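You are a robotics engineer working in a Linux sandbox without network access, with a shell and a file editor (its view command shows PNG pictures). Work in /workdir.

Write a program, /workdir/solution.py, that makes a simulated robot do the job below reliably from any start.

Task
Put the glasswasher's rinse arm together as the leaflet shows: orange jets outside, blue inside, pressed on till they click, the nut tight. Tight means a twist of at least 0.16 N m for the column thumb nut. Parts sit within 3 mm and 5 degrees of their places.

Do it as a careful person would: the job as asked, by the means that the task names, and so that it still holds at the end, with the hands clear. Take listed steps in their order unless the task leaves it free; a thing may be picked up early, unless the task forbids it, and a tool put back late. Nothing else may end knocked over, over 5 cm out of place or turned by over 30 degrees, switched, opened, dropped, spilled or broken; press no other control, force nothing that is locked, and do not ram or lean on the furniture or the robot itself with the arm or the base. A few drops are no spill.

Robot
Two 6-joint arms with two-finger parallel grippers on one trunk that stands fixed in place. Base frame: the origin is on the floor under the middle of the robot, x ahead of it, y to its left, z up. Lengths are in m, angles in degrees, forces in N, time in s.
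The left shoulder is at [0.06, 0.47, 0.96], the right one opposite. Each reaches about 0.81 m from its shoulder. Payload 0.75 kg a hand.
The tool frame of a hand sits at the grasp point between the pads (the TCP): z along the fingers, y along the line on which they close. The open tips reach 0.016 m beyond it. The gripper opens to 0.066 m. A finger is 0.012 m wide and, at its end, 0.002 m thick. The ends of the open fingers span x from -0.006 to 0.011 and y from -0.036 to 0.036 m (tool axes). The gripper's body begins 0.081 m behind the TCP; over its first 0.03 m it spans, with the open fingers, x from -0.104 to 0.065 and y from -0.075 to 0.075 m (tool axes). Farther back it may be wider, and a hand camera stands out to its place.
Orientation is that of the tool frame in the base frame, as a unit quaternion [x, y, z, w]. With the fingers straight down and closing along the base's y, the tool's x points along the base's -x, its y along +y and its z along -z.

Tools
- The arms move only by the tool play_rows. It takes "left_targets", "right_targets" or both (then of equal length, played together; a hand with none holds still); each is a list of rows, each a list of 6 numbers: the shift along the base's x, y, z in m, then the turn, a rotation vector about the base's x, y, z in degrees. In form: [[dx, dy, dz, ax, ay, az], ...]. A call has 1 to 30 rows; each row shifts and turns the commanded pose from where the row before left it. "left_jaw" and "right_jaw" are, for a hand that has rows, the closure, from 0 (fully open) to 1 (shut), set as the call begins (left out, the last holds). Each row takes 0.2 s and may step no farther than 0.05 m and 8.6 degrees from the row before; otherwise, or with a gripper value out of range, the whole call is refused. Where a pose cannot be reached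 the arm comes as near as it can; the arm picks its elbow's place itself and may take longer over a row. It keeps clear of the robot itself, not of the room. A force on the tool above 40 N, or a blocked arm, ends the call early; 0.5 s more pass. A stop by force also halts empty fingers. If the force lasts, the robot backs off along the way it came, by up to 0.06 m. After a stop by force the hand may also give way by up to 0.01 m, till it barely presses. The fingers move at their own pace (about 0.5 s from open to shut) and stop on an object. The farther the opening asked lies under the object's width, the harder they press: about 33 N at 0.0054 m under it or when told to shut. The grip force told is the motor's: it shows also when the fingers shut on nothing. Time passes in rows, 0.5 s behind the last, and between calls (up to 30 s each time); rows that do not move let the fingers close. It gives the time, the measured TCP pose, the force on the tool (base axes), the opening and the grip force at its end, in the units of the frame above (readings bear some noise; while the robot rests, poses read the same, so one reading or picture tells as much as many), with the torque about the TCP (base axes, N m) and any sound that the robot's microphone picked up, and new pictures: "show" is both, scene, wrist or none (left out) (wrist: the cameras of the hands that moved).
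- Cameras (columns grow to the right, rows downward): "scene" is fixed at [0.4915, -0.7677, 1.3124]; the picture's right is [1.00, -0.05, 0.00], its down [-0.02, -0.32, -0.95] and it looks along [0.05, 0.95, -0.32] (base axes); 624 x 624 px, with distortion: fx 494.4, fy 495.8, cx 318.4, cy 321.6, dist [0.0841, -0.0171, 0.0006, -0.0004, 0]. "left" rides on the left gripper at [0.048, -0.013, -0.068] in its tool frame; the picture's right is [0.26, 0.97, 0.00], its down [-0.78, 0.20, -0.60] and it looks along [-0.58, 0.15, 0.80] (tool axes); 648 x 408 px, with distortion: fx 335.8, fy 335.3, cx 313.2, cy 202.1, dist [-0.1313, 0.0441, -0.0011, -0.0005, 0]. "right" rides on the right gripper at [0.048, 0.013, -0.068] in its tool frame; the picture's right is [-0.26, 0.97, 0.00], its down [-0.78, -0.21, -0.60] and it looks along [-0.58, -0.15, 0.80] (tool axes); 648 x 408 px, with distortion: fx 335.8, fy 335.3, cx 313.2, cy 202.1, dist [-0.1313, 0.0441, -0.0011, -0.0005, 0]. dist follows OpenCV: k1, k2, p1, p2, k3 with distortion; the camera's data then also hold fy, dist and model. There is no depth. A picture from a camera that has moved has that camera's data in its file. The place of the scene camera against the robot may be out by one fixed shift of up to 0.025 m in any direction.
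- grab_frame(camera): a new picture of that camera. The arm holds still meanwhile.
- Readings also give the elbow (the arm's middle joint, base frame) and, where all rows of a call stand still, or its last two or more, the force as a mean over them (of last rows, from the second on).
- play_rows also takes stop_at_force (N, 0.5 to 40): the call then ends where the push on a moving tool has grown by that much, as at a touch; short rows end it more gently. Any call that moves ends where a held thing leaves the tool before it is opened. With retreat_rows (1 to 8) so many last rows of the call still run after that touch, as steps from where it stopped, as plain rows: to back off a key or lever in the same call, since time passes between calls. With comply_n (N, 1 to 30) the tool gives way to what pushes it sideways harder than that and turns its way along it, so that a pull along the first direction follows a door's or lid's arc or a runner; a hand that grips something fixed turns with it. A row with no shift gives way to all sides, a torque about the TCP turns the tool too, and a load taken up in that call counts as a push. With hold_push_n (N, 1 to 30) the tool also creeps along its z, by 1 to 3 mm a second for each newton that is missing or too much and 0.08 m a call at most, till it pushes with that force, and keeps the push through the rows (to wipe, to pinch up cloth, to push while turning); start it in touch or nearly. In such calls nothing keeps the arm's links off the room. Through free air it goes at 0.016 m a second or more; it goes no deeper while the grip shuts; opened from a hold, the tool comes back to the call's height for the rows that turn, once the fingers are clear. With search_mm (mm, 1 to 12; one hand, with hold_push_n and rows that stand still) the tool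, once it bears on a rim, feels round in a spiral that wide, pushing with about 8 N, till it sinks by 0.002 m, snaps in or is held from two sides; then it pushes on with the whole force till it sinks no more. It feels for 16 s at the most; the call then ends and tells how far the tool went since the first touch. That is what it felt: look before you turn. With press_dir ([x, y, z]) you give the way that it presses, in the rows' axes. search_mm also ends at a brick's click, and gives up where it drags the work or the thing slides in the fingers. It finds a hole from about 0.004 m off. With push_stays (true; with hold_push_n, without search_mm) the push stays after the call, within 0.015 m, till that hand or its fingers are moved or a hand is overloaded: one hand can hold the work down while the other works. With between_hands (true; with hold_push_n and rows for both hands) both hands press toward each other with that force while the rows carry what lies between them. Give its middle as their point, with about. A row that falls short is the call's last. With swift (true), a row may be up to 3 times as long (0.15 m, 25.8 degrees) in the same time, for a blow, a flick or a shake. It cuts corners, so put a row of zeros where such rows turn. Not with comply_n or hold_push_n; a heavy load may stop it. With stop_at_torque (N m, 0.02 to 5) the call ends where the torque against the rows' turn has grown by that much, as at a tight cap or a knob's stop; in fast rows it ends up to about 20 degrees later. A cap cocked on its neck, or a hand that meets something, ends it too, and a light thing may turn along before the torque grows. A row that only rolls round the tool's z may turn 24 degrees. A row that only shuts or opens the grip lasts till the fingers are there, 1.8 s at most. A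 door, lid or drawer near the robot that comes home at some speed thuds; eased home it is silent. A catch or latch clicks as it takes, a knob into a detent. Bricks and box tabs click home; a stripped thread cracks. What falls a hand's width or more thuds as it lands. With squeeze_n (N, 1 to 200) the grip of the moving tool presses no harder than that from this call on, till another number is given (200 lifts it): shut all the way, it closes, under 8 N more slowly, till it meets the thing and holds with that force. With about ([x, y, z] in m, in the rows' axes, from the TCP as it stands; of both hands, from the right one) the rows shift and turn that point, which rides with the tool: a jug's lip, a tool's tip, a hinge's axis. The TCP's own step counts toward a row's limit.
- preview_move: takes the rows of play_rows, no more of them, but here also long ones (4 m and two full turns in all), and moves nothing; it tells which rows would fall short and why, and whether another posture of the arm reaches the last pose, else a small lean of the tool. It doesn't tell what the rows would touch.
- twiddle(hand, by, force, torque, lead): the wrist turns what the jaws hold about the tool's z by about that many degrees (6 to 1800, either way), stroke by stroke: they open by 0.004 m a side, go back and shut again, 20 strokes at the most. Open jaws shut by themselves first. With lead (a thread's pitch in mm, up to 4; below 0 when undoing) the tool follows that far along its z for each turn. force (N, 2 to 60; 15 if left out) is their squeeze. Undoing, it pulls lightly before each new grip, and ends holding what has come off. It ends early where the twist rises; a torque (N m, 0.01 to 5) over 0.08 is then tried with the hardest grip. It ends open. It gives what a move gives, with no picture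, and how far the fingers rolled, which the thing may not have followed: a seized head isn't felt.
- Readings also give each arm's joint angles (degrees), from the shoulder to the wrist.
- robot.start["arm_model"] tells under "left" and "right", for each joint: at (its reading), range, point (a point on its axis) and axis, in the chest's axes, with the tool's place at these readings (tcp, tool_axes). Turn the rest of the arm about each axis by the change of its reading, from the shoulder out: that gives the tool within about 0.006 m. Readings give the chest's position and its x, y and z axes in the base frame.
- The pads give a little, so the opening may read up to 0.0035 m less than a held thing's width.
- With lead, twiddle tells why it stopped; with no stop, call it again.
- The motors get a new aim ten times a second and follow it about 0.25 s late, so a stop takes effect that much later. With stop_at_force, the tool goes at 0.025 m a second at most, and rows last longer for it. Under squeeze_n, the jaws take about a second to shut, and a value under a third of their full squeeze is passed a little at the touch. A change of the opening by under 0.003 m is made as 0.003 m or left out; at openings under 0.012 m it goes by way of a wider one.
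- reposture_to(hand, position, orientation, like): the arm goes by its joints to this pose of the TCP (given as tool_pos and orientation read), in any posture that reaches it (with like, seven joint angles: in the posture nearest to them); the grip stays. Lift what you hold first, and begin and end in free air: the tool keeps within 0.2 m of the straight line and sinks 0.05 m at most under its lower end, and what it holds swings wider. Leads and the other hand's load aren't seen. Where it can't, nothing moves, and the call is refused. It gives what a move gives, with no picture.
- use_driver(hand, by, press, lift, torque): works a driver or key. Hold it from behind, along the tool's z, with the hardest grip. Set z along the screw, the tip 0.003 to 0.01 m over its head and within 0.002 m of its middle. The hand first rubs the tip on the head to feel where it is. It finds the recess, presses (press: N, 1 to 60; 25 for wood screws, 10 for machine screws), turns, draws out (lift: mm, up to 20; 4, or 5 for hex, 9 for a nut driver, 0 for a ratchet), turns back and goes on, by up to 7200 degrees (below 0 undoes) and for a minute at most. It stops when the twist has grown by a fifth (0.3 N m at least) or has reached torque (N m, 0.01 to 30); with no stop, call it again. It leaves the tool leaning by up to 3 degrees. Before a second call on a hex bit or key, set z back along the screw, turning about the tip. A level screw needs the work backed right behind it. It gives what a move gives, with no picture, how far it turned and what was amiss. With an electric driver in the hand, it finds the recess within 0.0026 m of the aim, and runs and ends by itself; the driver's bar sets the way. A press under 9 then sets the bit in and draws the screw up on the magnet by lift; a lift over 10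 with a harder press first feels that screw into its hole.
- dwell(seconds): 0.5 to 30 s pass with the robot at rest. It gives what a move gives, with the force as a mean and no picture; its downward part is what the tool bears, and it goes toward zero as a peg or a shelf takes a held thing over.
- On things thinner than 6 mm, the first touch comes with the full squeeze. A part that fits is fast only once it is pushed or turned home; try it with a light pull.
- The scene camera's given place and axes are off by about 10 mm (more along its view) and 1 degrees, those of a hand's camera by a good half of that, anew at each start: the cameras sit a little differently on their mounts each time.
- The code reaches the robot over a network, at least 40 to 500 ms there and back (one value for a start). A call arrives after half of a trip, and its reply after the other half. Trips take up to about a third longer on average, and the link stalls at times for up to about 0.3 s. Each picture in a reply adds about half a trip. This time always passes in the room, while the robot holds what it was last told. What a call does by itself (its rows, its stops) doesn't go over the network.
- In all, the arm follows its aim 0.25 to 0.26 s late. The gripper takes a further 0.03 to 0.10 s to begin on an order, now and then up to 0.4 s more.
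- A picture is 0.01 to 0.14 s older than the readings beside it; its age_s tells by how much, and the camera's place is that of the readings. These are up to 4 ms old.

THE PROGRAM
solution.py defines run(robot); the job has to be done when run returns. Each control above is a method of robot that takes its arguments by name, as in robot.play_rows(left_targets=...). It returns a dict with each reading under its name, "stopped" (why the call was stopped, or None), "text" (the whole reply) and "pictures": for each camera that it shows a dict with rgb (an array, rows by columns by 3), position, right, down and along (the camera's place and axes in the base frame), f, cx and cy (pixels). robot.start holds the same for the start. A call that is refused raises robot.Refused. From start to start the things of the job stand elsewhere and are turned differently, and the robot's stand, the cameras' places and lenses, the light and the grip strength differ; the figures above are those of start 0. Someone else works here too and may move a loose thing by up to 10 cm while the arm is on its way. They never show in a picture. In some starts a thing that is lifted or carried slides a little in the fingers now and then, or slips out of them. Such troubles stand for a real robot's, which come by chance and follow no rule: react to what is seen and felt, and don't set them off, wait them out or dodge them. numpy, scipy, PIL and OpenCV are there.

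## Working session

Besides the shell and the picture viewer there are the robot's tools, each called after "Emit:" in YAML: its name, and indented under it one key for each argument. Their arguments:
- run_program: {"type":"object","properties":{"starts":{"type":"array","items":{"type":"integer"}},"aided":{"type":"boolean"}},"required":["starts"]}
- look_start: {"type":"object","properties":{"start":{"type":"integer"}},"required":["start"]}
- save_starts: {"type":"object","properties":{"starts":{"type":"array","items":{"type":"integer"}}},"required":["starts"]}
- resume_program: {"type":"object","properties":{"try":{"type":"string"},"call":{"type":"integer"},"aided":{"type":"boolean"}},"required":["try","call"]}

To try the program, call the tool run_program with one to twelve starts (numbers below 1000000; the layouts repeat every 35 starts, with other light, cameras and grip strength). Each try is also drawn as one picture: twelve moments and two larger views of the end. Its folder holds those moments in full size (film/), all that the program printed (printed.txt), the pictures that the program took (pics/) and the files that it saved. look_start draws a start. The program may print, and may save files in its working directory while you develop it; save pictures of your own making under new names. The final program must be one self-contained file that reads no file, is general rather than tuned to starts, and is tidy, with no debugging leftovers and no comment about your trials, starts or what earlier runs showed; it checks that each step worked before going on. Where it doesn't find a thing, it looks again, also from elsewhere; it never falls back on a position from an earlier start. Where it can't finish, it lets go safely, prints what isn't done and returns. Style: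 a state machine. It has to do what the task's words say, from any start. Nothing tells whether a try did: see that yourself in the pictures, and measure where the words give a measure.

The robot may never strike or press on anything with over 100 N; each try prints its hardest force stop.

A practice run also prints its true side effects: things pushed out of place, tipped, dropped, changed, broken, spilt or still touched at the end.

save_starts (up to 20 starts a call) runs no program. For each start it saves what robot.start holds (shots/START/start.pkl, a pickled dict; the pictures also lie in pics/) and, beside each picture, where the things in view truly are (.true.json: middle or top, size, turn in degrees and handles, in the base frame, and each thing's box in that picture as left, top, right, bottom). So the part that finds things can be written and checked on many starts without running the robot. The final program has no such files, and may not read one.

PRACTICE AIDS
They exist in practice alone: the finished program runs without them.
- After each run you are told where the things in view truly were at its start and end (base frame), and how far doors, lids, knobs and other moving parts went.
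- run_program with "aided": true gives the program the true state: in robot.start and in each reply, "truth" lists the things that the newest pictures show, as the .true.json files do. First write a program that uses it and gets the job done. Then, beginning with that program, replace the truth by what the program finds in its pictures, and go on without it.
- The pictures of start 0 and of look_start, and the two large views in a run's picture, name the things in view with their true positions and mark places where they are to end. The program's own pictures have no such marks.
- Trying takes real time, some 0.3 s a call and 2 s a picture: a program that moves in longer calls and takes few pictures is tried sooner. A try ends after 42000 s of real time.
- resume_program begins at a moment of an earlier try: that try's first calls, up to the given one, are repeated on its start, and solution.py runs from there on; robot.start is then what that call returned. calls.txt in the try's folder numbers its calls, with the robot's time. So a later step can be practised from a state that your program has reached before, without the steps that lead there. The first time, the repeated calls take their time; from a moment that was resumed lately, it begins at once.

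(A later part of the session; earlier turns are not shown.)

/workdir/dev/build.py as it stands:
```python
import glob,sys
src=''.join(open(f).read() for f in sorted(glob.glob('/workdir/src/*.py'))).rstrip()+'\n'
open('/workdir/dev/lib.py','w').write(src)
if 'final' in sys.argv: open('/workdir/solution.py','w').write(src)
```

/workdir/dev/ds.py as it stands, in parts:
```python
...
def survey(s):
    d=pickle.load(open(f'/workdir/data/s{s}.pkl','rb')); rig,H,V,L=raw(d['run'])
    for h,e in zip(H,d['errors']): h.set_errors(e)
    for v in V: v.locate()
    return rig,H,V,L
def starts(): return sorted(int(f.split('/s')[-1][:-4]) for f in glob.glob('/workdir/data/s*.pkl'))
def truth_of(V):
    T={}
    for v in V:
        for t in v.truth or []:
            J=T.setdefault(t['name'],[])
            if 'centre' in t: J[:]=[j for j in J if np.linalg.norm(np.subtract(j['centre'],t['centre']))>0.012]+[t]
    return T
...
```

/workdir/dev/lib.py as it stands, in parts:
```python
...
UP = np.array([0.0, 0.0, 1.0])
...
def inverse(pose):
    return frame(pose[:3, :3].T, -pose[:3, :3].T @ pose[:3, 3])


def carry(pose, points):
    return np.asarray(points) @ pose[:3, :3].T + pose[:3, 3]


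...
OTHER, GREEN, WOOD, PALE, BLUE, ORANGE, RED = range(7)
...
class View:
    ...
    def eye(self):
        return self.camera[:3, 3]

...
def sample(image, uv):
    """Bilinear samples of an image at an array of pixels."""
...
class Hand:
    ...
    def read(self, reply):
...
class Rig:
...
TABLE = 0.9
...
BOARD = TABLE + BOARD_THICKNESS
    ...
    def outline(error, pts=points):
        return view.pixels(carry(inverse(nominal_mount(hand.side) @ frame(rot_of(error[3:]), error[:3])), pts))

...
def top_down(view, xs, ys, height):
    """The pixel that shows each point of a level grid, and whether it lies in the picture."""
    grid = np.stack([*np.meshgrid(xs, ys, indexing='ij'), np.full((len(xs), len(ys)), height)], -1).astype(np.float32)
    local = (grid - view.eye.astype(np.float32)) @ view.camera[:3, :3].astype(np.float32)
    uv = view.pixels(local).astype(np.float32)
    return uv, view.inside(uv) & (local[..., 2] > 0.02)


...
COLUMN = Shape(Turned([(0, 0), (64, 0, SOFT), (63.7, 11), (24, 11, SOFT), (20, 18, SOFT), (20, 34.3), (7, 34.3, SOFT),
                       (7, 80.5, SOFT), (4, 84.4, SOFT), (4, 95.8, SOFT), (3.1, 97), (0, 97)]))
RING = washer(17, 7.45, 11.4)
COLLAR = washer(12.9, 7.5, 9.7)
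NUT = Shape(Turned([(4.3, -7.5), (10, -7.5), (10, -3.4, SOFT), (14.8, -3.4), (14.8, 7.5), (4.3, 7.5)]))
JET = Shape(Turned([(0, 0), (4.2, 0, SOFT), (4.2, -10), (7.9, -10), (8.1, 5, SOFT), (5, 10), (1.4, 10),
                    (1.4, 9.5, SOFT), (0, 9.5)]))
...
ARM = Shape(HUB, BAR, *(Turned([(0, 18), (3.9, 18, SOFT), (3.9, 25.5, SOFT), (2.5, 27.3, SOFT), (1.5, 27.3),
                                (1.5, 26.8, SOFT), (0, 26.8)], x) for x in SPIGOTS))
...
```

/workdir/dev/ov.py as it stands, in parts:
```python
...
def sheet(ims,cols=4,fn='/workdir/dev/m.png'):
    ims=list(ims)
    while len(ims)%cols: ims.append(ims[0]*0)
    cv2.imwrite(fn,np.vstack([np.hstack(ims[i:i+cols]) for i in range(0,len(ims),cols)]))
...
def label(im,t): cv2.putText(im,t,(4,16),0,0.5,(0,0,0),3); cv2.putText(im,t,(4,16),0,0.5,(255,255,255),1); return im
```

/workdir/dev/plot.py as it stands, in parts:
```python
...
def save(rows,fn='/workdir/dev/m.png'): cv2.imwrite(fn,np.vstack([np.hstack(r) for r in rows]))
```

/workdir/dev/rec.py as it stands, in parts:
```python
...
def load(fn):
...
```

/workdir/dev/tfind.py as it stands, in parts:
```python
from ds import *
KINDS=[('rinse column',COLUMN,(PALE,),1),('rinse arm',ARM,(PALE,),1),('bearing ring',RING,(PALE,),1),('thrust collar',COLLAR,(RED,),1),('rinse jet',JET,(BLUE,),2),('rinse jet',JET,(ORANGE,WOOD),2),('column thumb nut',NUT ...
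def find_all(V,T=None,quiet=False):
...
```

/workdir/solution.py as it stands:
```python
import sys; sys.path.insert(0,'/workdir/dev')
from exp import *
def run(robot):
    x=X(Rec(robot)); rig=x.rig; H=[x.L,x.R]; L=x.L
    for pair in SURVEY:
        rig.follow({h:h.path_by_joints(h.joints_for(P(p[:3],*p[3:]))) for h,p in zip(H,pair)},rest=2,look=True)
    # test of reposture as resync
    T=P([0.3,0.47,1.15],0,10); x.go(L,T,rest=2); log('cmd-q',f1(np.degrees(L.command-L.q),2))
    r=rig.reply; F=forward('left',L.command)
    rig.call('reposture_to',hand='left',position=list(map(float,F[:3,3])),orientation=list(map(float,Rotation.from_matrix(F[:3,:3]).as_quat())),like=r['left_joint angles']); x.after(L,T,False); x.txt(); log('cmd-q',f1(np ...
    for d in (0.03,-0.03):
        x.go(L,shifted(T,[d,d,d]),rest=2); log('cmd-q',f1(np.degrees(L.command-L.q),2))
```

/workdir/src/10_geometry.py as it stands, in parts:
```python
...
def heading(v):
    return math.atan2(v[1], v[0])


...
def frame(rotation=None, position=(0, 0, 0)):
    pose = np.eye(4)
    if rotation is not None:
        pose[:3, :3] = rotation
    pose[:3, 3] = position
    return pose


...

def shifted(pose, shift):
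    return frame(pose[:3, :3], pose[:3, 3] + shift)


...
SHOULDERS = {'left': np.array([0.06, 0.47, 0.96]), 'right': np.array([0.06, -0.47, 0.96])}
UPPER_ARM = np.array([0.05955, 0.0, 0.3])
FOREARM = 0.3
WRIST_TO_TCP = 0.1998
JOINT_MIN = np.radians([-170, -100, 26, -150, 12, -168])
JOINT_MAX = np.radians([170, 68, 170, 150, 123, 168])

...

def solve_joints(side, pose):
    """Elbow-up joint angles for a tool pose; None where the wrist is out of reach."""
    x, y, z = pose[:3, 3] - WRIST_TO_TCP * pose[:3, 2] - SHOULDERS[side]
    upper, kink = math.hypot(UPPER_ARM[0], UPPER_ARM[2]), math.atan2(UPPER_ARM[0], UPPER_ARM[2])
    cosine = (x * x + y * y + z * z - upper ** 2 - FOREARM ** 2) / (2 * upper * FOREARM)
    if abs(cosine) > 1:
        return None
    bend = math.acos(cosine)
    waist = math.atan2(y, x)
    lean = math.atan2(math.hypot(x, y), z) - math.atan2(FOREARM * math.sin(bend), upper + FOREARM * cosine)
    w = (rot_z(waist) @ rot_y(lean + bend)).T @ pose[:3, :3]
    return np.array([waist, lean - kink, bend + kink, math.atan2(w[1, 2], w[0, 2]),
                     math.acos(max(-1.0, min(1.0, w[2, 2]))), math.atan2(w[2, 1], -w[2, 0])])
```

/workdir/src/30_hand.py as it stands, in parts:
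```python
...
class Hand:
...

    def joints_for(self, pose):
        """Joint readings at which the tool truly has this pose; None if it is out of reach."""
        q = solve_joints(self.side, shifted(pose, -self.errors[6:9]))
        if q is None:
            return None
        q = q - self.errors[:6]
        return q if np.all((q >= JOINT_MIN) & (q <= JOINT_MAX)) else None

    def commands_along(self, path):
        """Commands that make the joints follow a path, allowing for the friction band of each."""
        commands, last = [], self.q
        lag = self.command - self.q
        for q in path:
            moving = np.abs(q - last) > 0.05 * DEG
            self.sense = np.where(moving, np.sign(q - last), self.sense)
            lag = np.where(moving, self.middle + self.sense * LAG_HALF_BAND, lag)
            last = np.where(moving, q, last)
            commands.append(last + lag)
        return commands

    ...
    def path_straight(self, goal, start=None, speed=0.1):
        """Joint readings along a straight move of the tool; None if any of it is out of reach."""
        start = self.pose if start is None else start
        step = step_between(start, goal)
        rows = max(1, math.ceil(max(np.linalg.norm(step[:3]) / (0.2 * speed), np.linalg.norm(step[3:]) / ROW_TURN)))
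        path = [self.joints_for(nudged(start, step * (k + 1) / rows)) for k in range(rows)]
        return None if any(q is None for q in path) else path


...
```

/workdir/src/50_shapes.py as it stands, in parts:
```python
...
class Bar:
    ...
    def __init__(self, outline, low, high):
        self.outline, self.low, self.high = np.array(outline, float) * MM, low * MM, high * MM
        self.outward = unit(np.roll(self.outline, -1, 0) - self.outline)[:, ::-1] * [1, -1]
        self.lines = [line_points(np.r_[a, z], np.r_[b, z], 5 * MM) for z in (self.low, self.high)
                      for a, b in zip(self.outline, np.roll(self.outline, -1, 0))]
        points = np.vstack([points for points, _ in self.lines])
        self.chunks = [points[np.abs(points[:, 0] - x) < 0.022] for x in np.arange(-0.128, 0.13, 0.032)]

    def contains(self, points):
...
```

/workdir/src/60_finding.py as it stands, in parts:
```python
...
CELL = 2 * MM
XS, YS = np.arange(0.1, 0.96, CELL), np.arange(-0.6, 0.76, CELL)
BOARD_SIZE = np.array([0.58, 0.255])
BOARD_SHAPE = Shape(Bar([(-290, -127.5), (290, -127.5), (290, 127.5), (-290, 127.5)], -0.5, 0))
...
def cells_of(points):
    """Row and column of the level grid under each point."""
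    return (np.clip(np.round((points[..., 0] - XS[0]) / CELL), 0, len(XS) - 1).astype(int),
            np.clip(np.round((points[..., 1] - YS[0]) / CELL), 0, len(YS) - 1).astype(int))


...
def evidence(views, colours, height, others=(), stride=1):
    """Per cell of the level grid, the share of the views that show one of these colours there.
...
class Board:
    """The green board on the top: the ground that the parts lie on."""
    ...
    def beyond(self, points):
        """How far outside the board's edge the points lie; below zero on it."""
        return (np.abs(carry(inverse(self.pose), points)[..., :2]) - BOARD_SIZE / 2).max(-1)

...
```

```bash
cd /workdir && sed -i 's/JET,(ORANGE,WOOD),2/JET,(ORANGE,),2/' dev/tfind.py && cat >> src/60_finding.py <<'E'
def clutter_heights(views, board, things):
    """The tops of whatever else stands round the board: all space counts that no view sees the bare top through."""
    xs, ys = XS[::4], YS[::4]
    cells = np.stack([*np.meshgrid(xs, ys, indexing='ij'), np.zeros((len(xs), len(ys)))], -1)
    levels = TABLE + np.arange(0.015, 0.2, 0.012)
    through = np.zeros((len(levels), len(xs), len(ys)), np.uint8)
    for view in views:
        shown = view.hidden == 0
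        green = (shown & (view.colours == GREEN)).astype(np.uint8)
        wood = (shown & (np.isin(view.colours, (WOOD, ORANGE)) | (view.rgb.min(2) > 225))).astype(np.uint8)
        for count, height in zip(through, levels[levels < view.eye[2] - 0.02]):
            uv, seen = top_down(view, xs, ys, height)
            behind = view.eye + (cells + UP * height - view.eye) * (view.eye[2] - BOARD) / (view.eye[2] - height)
            count += seen * np.where(board.beyond(behind) < 0, sample(green, uv), sample(wood, uv))
    heights = 0.012 * np.cumprod(through == 0, axis=0).sum(0).astype(np.float32)
    heights[(board.beyond(cells) < 0.015) | (carry(inverse(board.pose), cells)[..., 1] < -0.2)] = 0
    heights = cv2.morphologyEx(heights, cv2.MORPH_OPEN, np.ones((3, 3)))
    heights = cv2.warpAffine(heights, np.array([[4.0, 0, 0], [0, 4, 0]]), (len(YS), len(XS)), flags=cv2.INTER_NEAREST)
    own = np.zeros_like(heights)
    for shape, pose in things:
        stamp(own, shape.chunks, pose)
    return np.where(cv2.dilate(own, np.ones((17, 17))) > 0, 0, heights) + np.float32(TABLE)


def stamp(heights, chunks, pose):
    """Raises a map of heights to the top of each chunk, over the chunk's outline."""
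    for chunk in chunks:
        points = carry(pose, chunk)
        cells = np.stack(cells_of(points)[::-1], -1).astype(np.int32)
        low, high = cells.min(0), cells.max(0) + 1
        patch = heights[low[1]:high[1], low[0]:high[0]]
        inside = cv2.fillConvexPoly(np.zeros(patch.shape, np.uint8), cv2.convexHull(cells - low), 1)
        np.maximum(patch, inside * points[:, 2].max(), out=patch)


E
python dev/build.py; (python dev/tfind.py 27 108 >/tmp/a.txt & python dev/tfind.py 61 8 > /tmp/b.txt; wait); cat /tmp/a.txt /tmp/b.txt | sed 's/board[^|]*|//; s/ [0-9]*\/0 / /g; s/ | / /g'; cat > dev/tclut.py <<'E'
from ds import *
SH={'rinse column':COLUMN,'rinse arm':ARM,'bearing ring':RING,'thrust collar':COLLAR,'rinse jet':JET,'column thumb nut':NUT}
ims=[]
for st in starts():
    rig,H,V,L=survey(st); T=truth_of(V); b,found=pickle.load(open(f'data/found{st}.pk','rb')); board=Board(b); th=[(SH[n],p) for n,c,p in found]
    t=time.time(); hm=clutter_heights(V,board,th); np.save(f'data/clut{st}.npy',hm.astype(np.float32))
    stamp(hm,BOARD_SHAPE.chunks,b)
    for sh,p in th: stamp(hm,sh.chunks,p)
    im=cv2.applyColorMap(np.clip((hm-0.9)*1500,0,255).astype(np.uint8),cv2.COLORMAP_TURBO)
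    for n,tt in T.items():
        for t_ in tt:
            if n in('cup of grounds','roasted bean jar','teal t-shirt','cupping bowl','bench brush'): i,j=cells_of(np.array(t_['centre'])); cv2.circle(im,(int(j),int(i)),5,(255,255,255),-1)
    if st in (35,8,32,54,61,69,108,15,21): ims.append(label(im[::-1,::-1].copy(),f'{st} {time.time()-t:.1f}s'))
sheet(ims,3)
E
python dev/tclut.py
```

```text
27 20s  column s68 arm s81 ring s94 collar s89 jet s86 jet s83 jet s85 jet s75 nut s77
108 18s  column s65 arm s82 ring s86 collar s89 jet s82 jet s81 jet s84 jet s83 nut s82
61 23s  column s74 arm s79 ring s93 collar s92 jet s84 jet s81 jet s86 jet s69 nut s77
8 21s  column s71 arm 12/1 s76 t6 ring s90 collar s91 jet s86 jet s80 jet s85 jet s84 nut s75
```

View /workdir/dev/m.png

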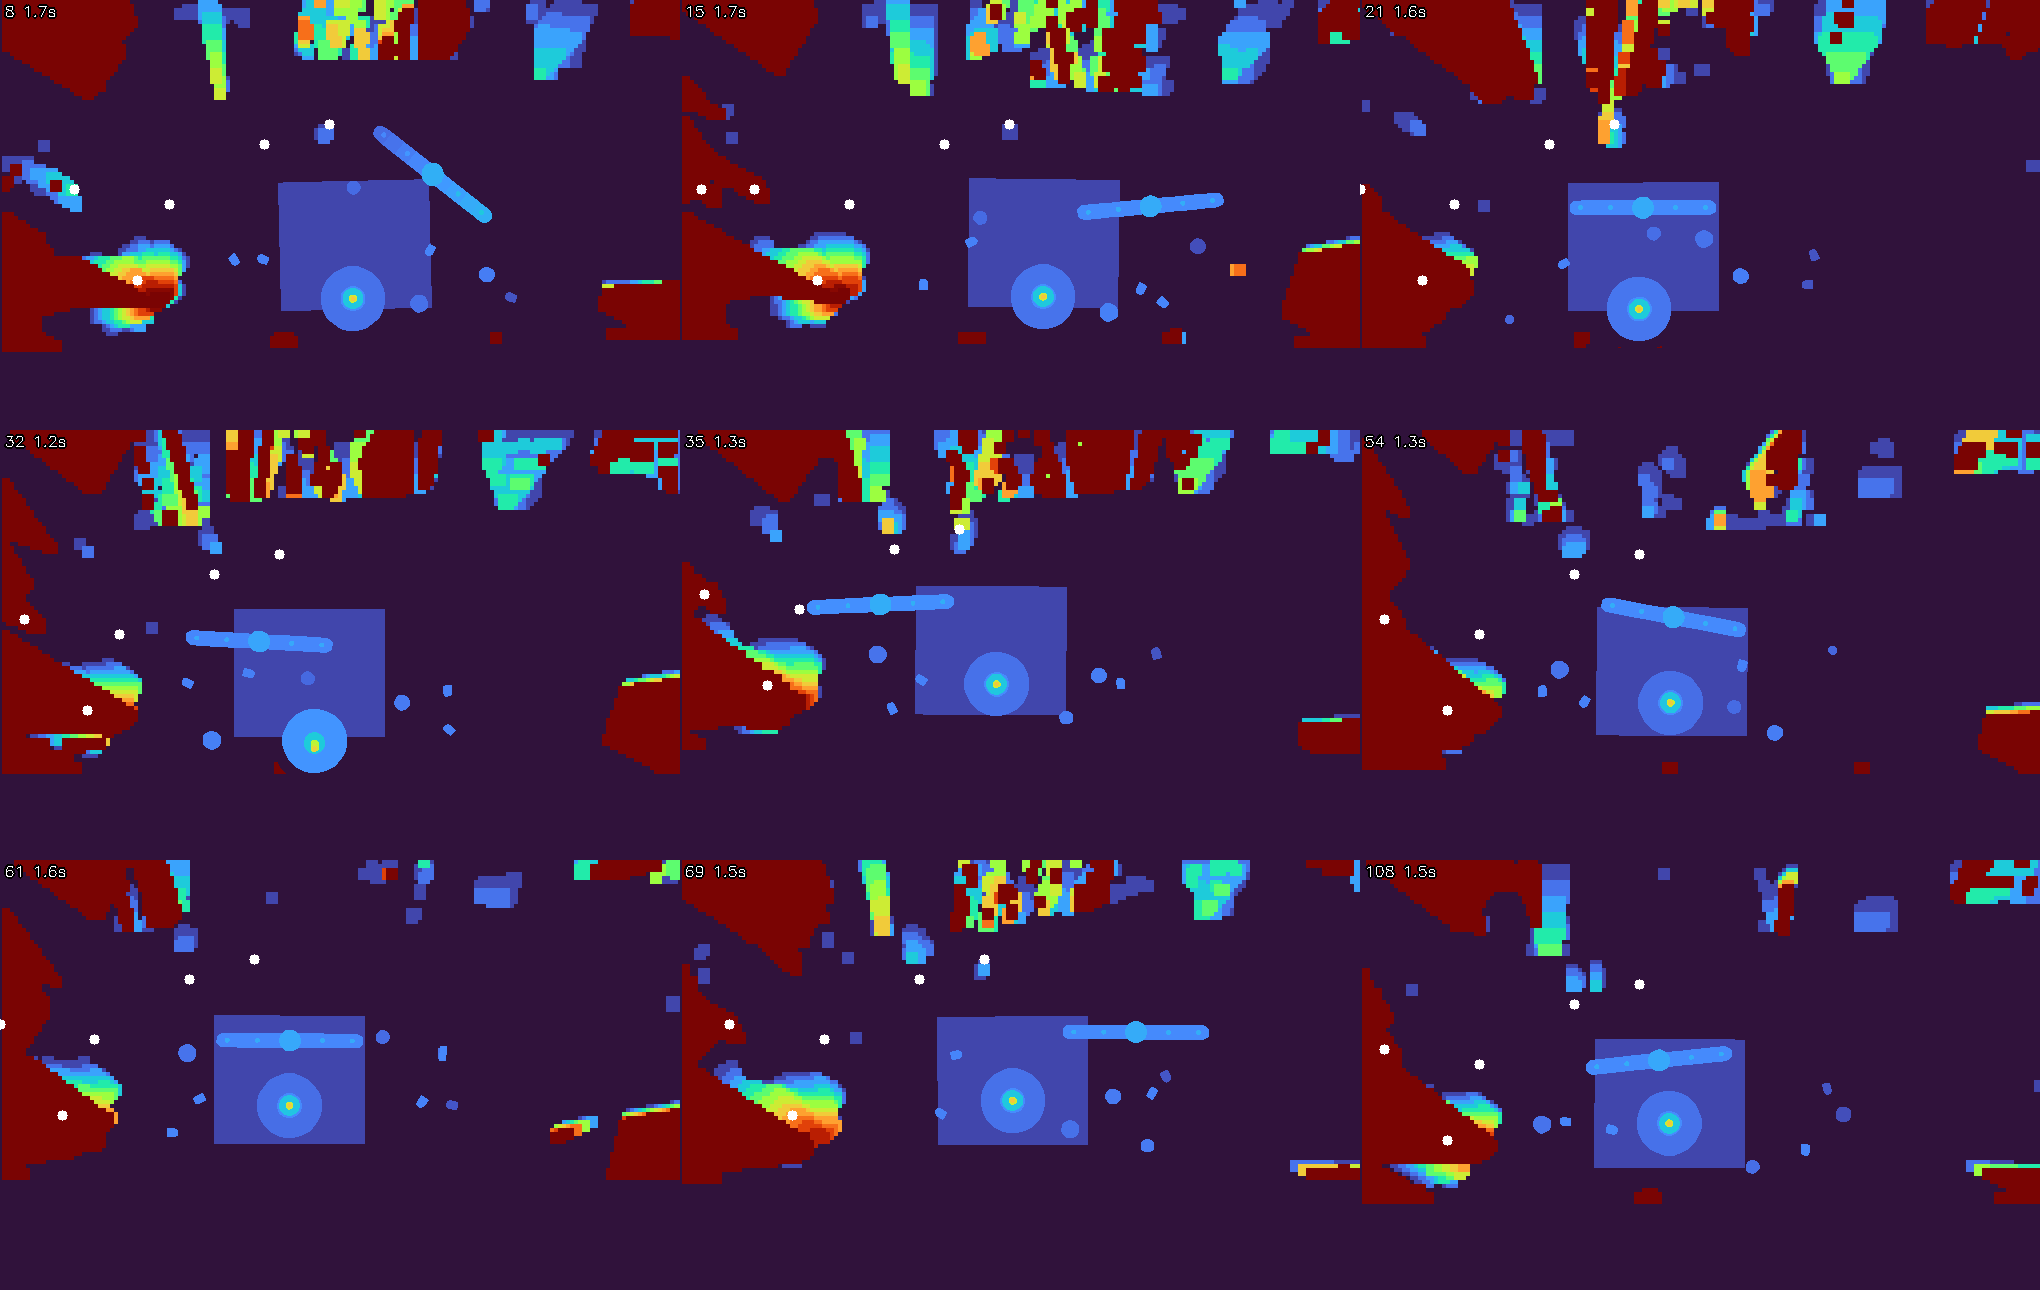

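```bash
cd /workdir && python - <<'E'
s=open('src/60_finding.py').read()
a=s.index('def clutter_heights'); b=s.index('def stamp')
s=s[:a]+'''def clutter_heights(views, board, things):
    """How high other things may stand round the board: behind it, and wherever the views show no bare top."""
    cells = np.stack([*np.meshgrid(XS, YS, indexing='ij'), np.zeros((len(XS), len(YS)))], -1)
    behind = carry(inverse(board.pose), cells)[..., 1] - BOARD_SIZE[1] / 2
    bare = np.kron(evidence(views, (WOOD, ORANGE, PALE), TABLE, stride=2), np.ones((2, 2)))[:len(XS), :len(YS)]
    taken = (bare < 0.4) & (board.beyond(cells) > 0.012) & (behind > -BOARD_SIZE[1] - 0.06)
    heights = np.minimum(1.3 * CELL * cv2.distanceTransform(taken.astype(np.uint8), cv2.DIST_L2, 3), 0.11)
    heights = np.maximum(heights, np.interp(behind, [0.036, 0.04, 0.08, 0.15, 0.16], [0, 0.065, 0.105, 0.105, 0.25]))
    own = np.zeros(heights.shape, np.float32)
    for shape, pose in things:
        stamp(own, shape.chunks, pose)
        heights[np.linalg.norm((cells - pose[:3, 3])[..., :2], axis=-1) < 0.06] *= 0.3
    return np.where(cv2.dilate(own, np.ones((21, 21))) > 0, TABLE, TABLE + heights).astype(np.float32)


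'''+s[b:]
open('src/60_finding.py','w').write(s)
s=open('src/50_shapes.py').read()
s=s.replace('''        self.chunks = [points[np.abs(points[:, 0] - x) < 0.022] for x in np.arange(-0.128, 0.13, 0.032)]
''','''        middles = np.linspace(-1, 1, 19)[1::2] * points[:, 0].max()
        self.chunks = [points[np.abs(points[:, 0] - x) < 0.7 * (middles[1] - middles[0])] for x in middles]
''')
open('src/50_shapes.py','w').write(s)
E
python dev/build.py; sed -i 's/if st in (35,8,32,54,61,69,108,15,21)/if st in (35,8,54,61,69,108)/' dev/tclut.py; python dev/tclut.py
```

```text
(no output)
```

View /workdir/dev/m.png

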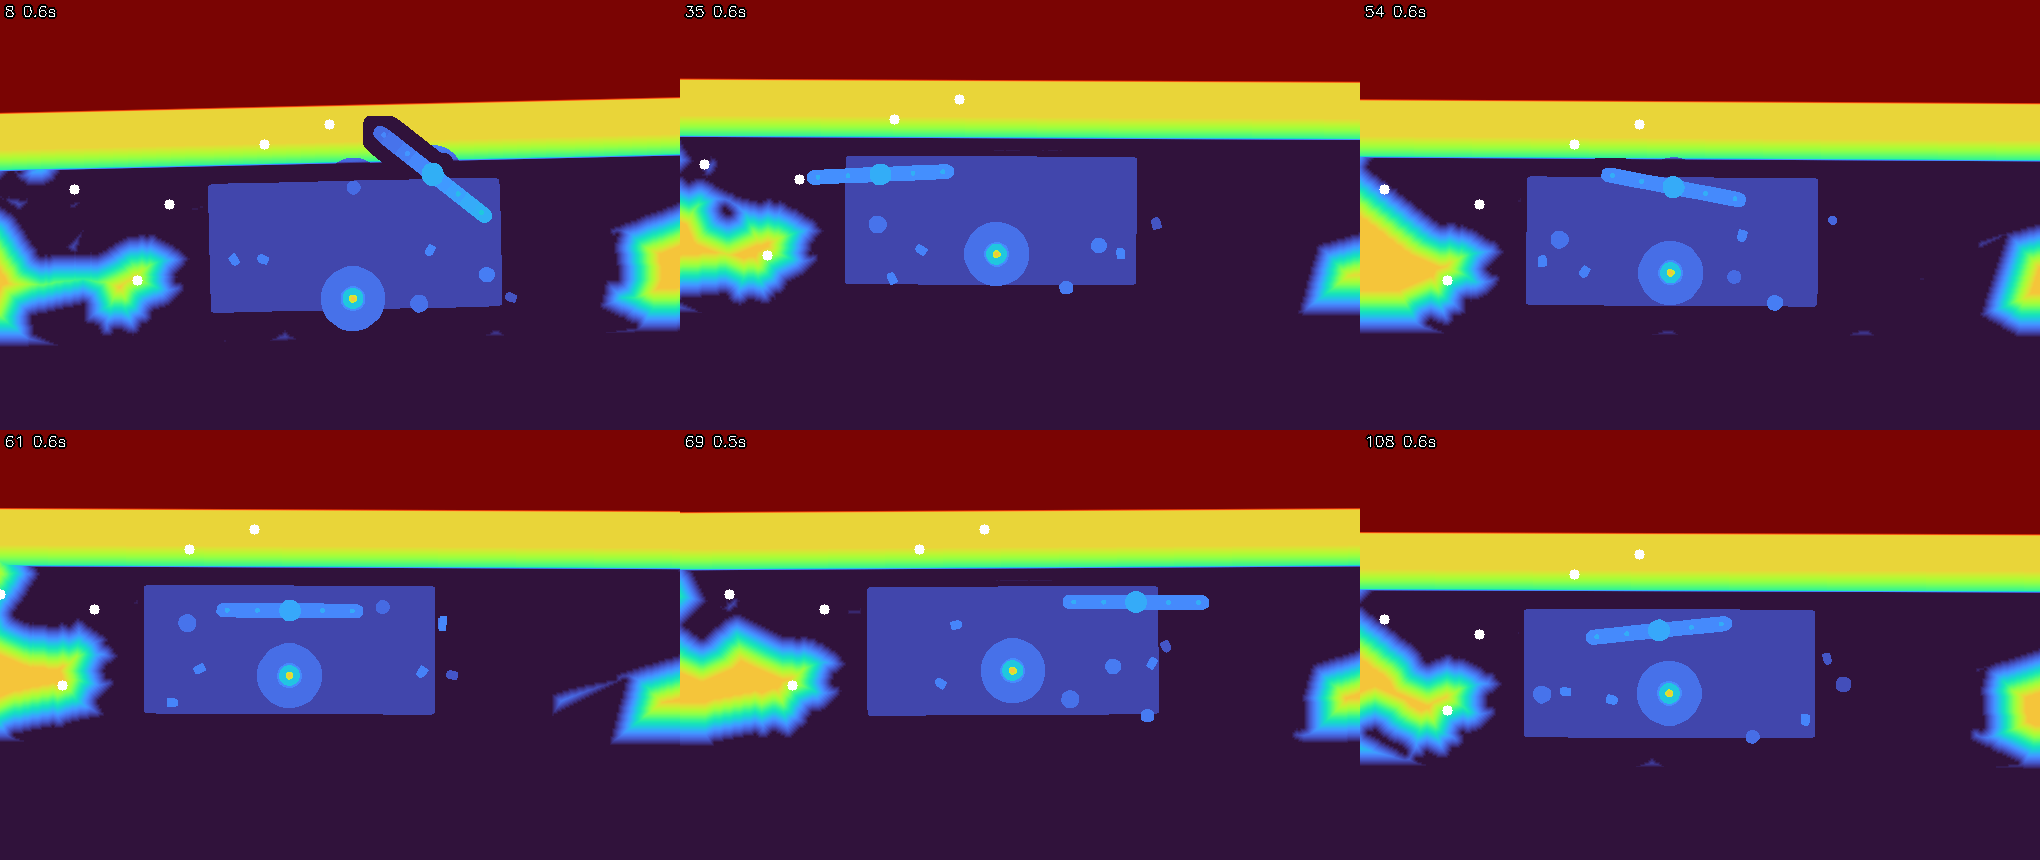

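```bash
cd /workdir
python - <<'E'
s=open('src/10_geometry.py').read()
a=s.index('def solve_joints')
s=s[:a]+'''def solve_joints(side, poses):
    """Elbow-up joint angles for a tool pose or an array of them; NaN where the wrist is out of reach."""
    x, y, z = np.moveaxis(poses[..., :3, 3] - WRIST_TO_TCP * poses[..., :3, 2] - SHOULDERS[side], -1, 0)
    upper, kink = math.hypot(UPPER_ARM[0], UPPER_ARM[2]), math.atan2(UPPER_ARM[0], UPPER_ARM[2])
    cosine = (x * x + y * y + z * z - upper ** 2 - FOREARM ** 2) / (2 * upper * FOREARM)
    bend = np.arccos(np.where(np.abs(cosine) <= 1, cosine, np.nan))
    waist = np.arctan2(y, x)
    lean = np.arctan2(np.hypot(x, y), z) - np.arctan2(FOREARM * np.sin(bend), upper + FOREARM * cosine)
    cw, sw, cf, sf = (f(a)[..., None] for a in (waist, lean + bend) for f in (np.cos, np.sin))
    outward = cw * poses[..., 0, :3] + sw * poses[..., 1, :3]
    wx, wz = cf * outward - sf * poses[..., 2, :3], sf * outward + cf * poses[..., 2, :3]
    wy = cw * poses[..., 1, :3] - sw * poses[..., 0, :3]
    return np.stack([waist, lean - kink, bend + kink, np.arctan2(wy[..., 2], wx[..., 2]),
                     np.arccos(np.clip(wz[..., 2], -1, 1)), np.arctan2(wz[..., 1], -wz[..., 0])], -1)


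'''
s=s.replace('''def shifted(pose, shift):
    return frame(pose[:3, :3], pose[:3, 3] + shift)
''','''def shifted(poses, shift):
    moved = np.array(poses, float)
    moved[..., :3, 3] += shift
    return moved
''')
s=s.replace("JOINT_MIN = np.radians([-170, -100, 26, -150, 12, -168])\nJOINT_MAX = np.radians([170, 68, 170, 150, 123, 168])","JOINT_MIN = np.radians([-170, -100, 20, -150, 8, -168])\nJOINT_MAX = np.radians([170, 68, 170, 150, 124.5, 168])")
open('src/10_geometry.py','w').write(s)
s=open('src/30_hand.py').read()
a=s.index('    def joints_for'); b=s.index('    def commands_along')
s=s[:a]+'''    def joints_for(self, poses):
        """Joint readings at which the tool truly has a pose, or each of some poses; NaN where out of reach."""
        q = solve_joints(self.side, shifted(poses, -self.errors[6:9])) - self.errors[:6]
        return np.where(np.all((q >= JOINT_MIN) & (q <= JOINT_MAX), -1, keepdims=True), q, np.nan)

'''+s[b:]
s=s.replace("return None if any(q is None for q in path) else path","return None if np.isnan(path).any() else path")
open('src/30_hand.py','w').write(s)
E
sed -i 's/^JOINT_MAX\[4\].*//; s/if q is None: log(.UNREACH/if np.isnan(q).any(): log('"'"'UNREACH/' dev/exp.py; grep -n "UNREACH" dev/exp.py
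cat > dev/lay.py <<'E'
import json,glob,numpy as np
def layout(s):
    T={}
    for f in glob.glob(f'/workdir/shots/{s}/pics/*.true.json'):
        for t in json.load(open(f))['things']:
            J=T.setdefault(t['name'],[])
            if 'centre' in t and not any(j['centre']==t['centre'] for j in J): J.append(t)
    return T
if __name__=='__main__':
    for s in range(35):
        T=layout(s); b=T['rinse parts board'][0]; c=T['rinse column'][0]; a=T['rinse arm'][0]
        print(s,'in',round((c['centre'][0]-b['centre'][0]+.1275)*1000),'dy',round((c['centre'][1]-b['centre'][1])*1000),'reach',round(np.hypot(c['centre'][0]-.06,c['centre'][1]-.47)*1000),'n',sum(len(T.get(n,[])) for n in('rinse jet','bearing ring','thrust collar','column thumb nut')),b['yaw'],end=' | ')
E
python dev/lay.py
```

```text
51:        if np.isnan(q).any(): log('UNREACH',h.side,T[:3,3]); raise SystemExit
55:        if p is None: log('UNREACH',h.side,T[:3,3]); raise SystemExit
0 in 60 dy -12 reach 521 n 7 -90.0 | 1 in 7 dy 1 reach 477 n 7 -90.0 | 2 in 88 dy 0 reach 496 n 6 -90.0 | 3 in 88 dy 0 reach 496 n 5 -90.0 | 4 in 66 dy 6 reach 513 n 7 -90.0 | 5 in 88 dy 0 reach 530 n 7 -90.0 | 6 in 7 dy -5 reach 442 n 7 -90.0 | 7 in 61 dy -8 reach 482 n 6 -90.0 | 8 in 21 dy 6 reach 521 n 7 -90.0 | 9 in 24 dy 1 reach 449 n 6 -90.0 | 10 in 53 dy -7 reach 475 n 5 -90.0 | 11 in 46 dy -32 reach 488 n 7 -90.0 | 12 in 16 dy -30 reach 467 n 7 -90.0 | 13 in 53 dy -5 reach 510 n 7 -90.0 | 14 in 12 dy -1 reach 426 n 4 -89.0 | 15 in 21 dy 1 reach 533 n 7 -91.0 | Traceback (most recent call last):
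  File "/workdir/dev/lay.py", line 11, in <module>
    T=layout(s); b=T['rinse parts board'][0]; c=T['rinse column'][0]; a=T['rinse arm'][0]
                   ~^^^^^^^^^^^^^^^^^^^^^
KeyError: 'rinse parts board'
```

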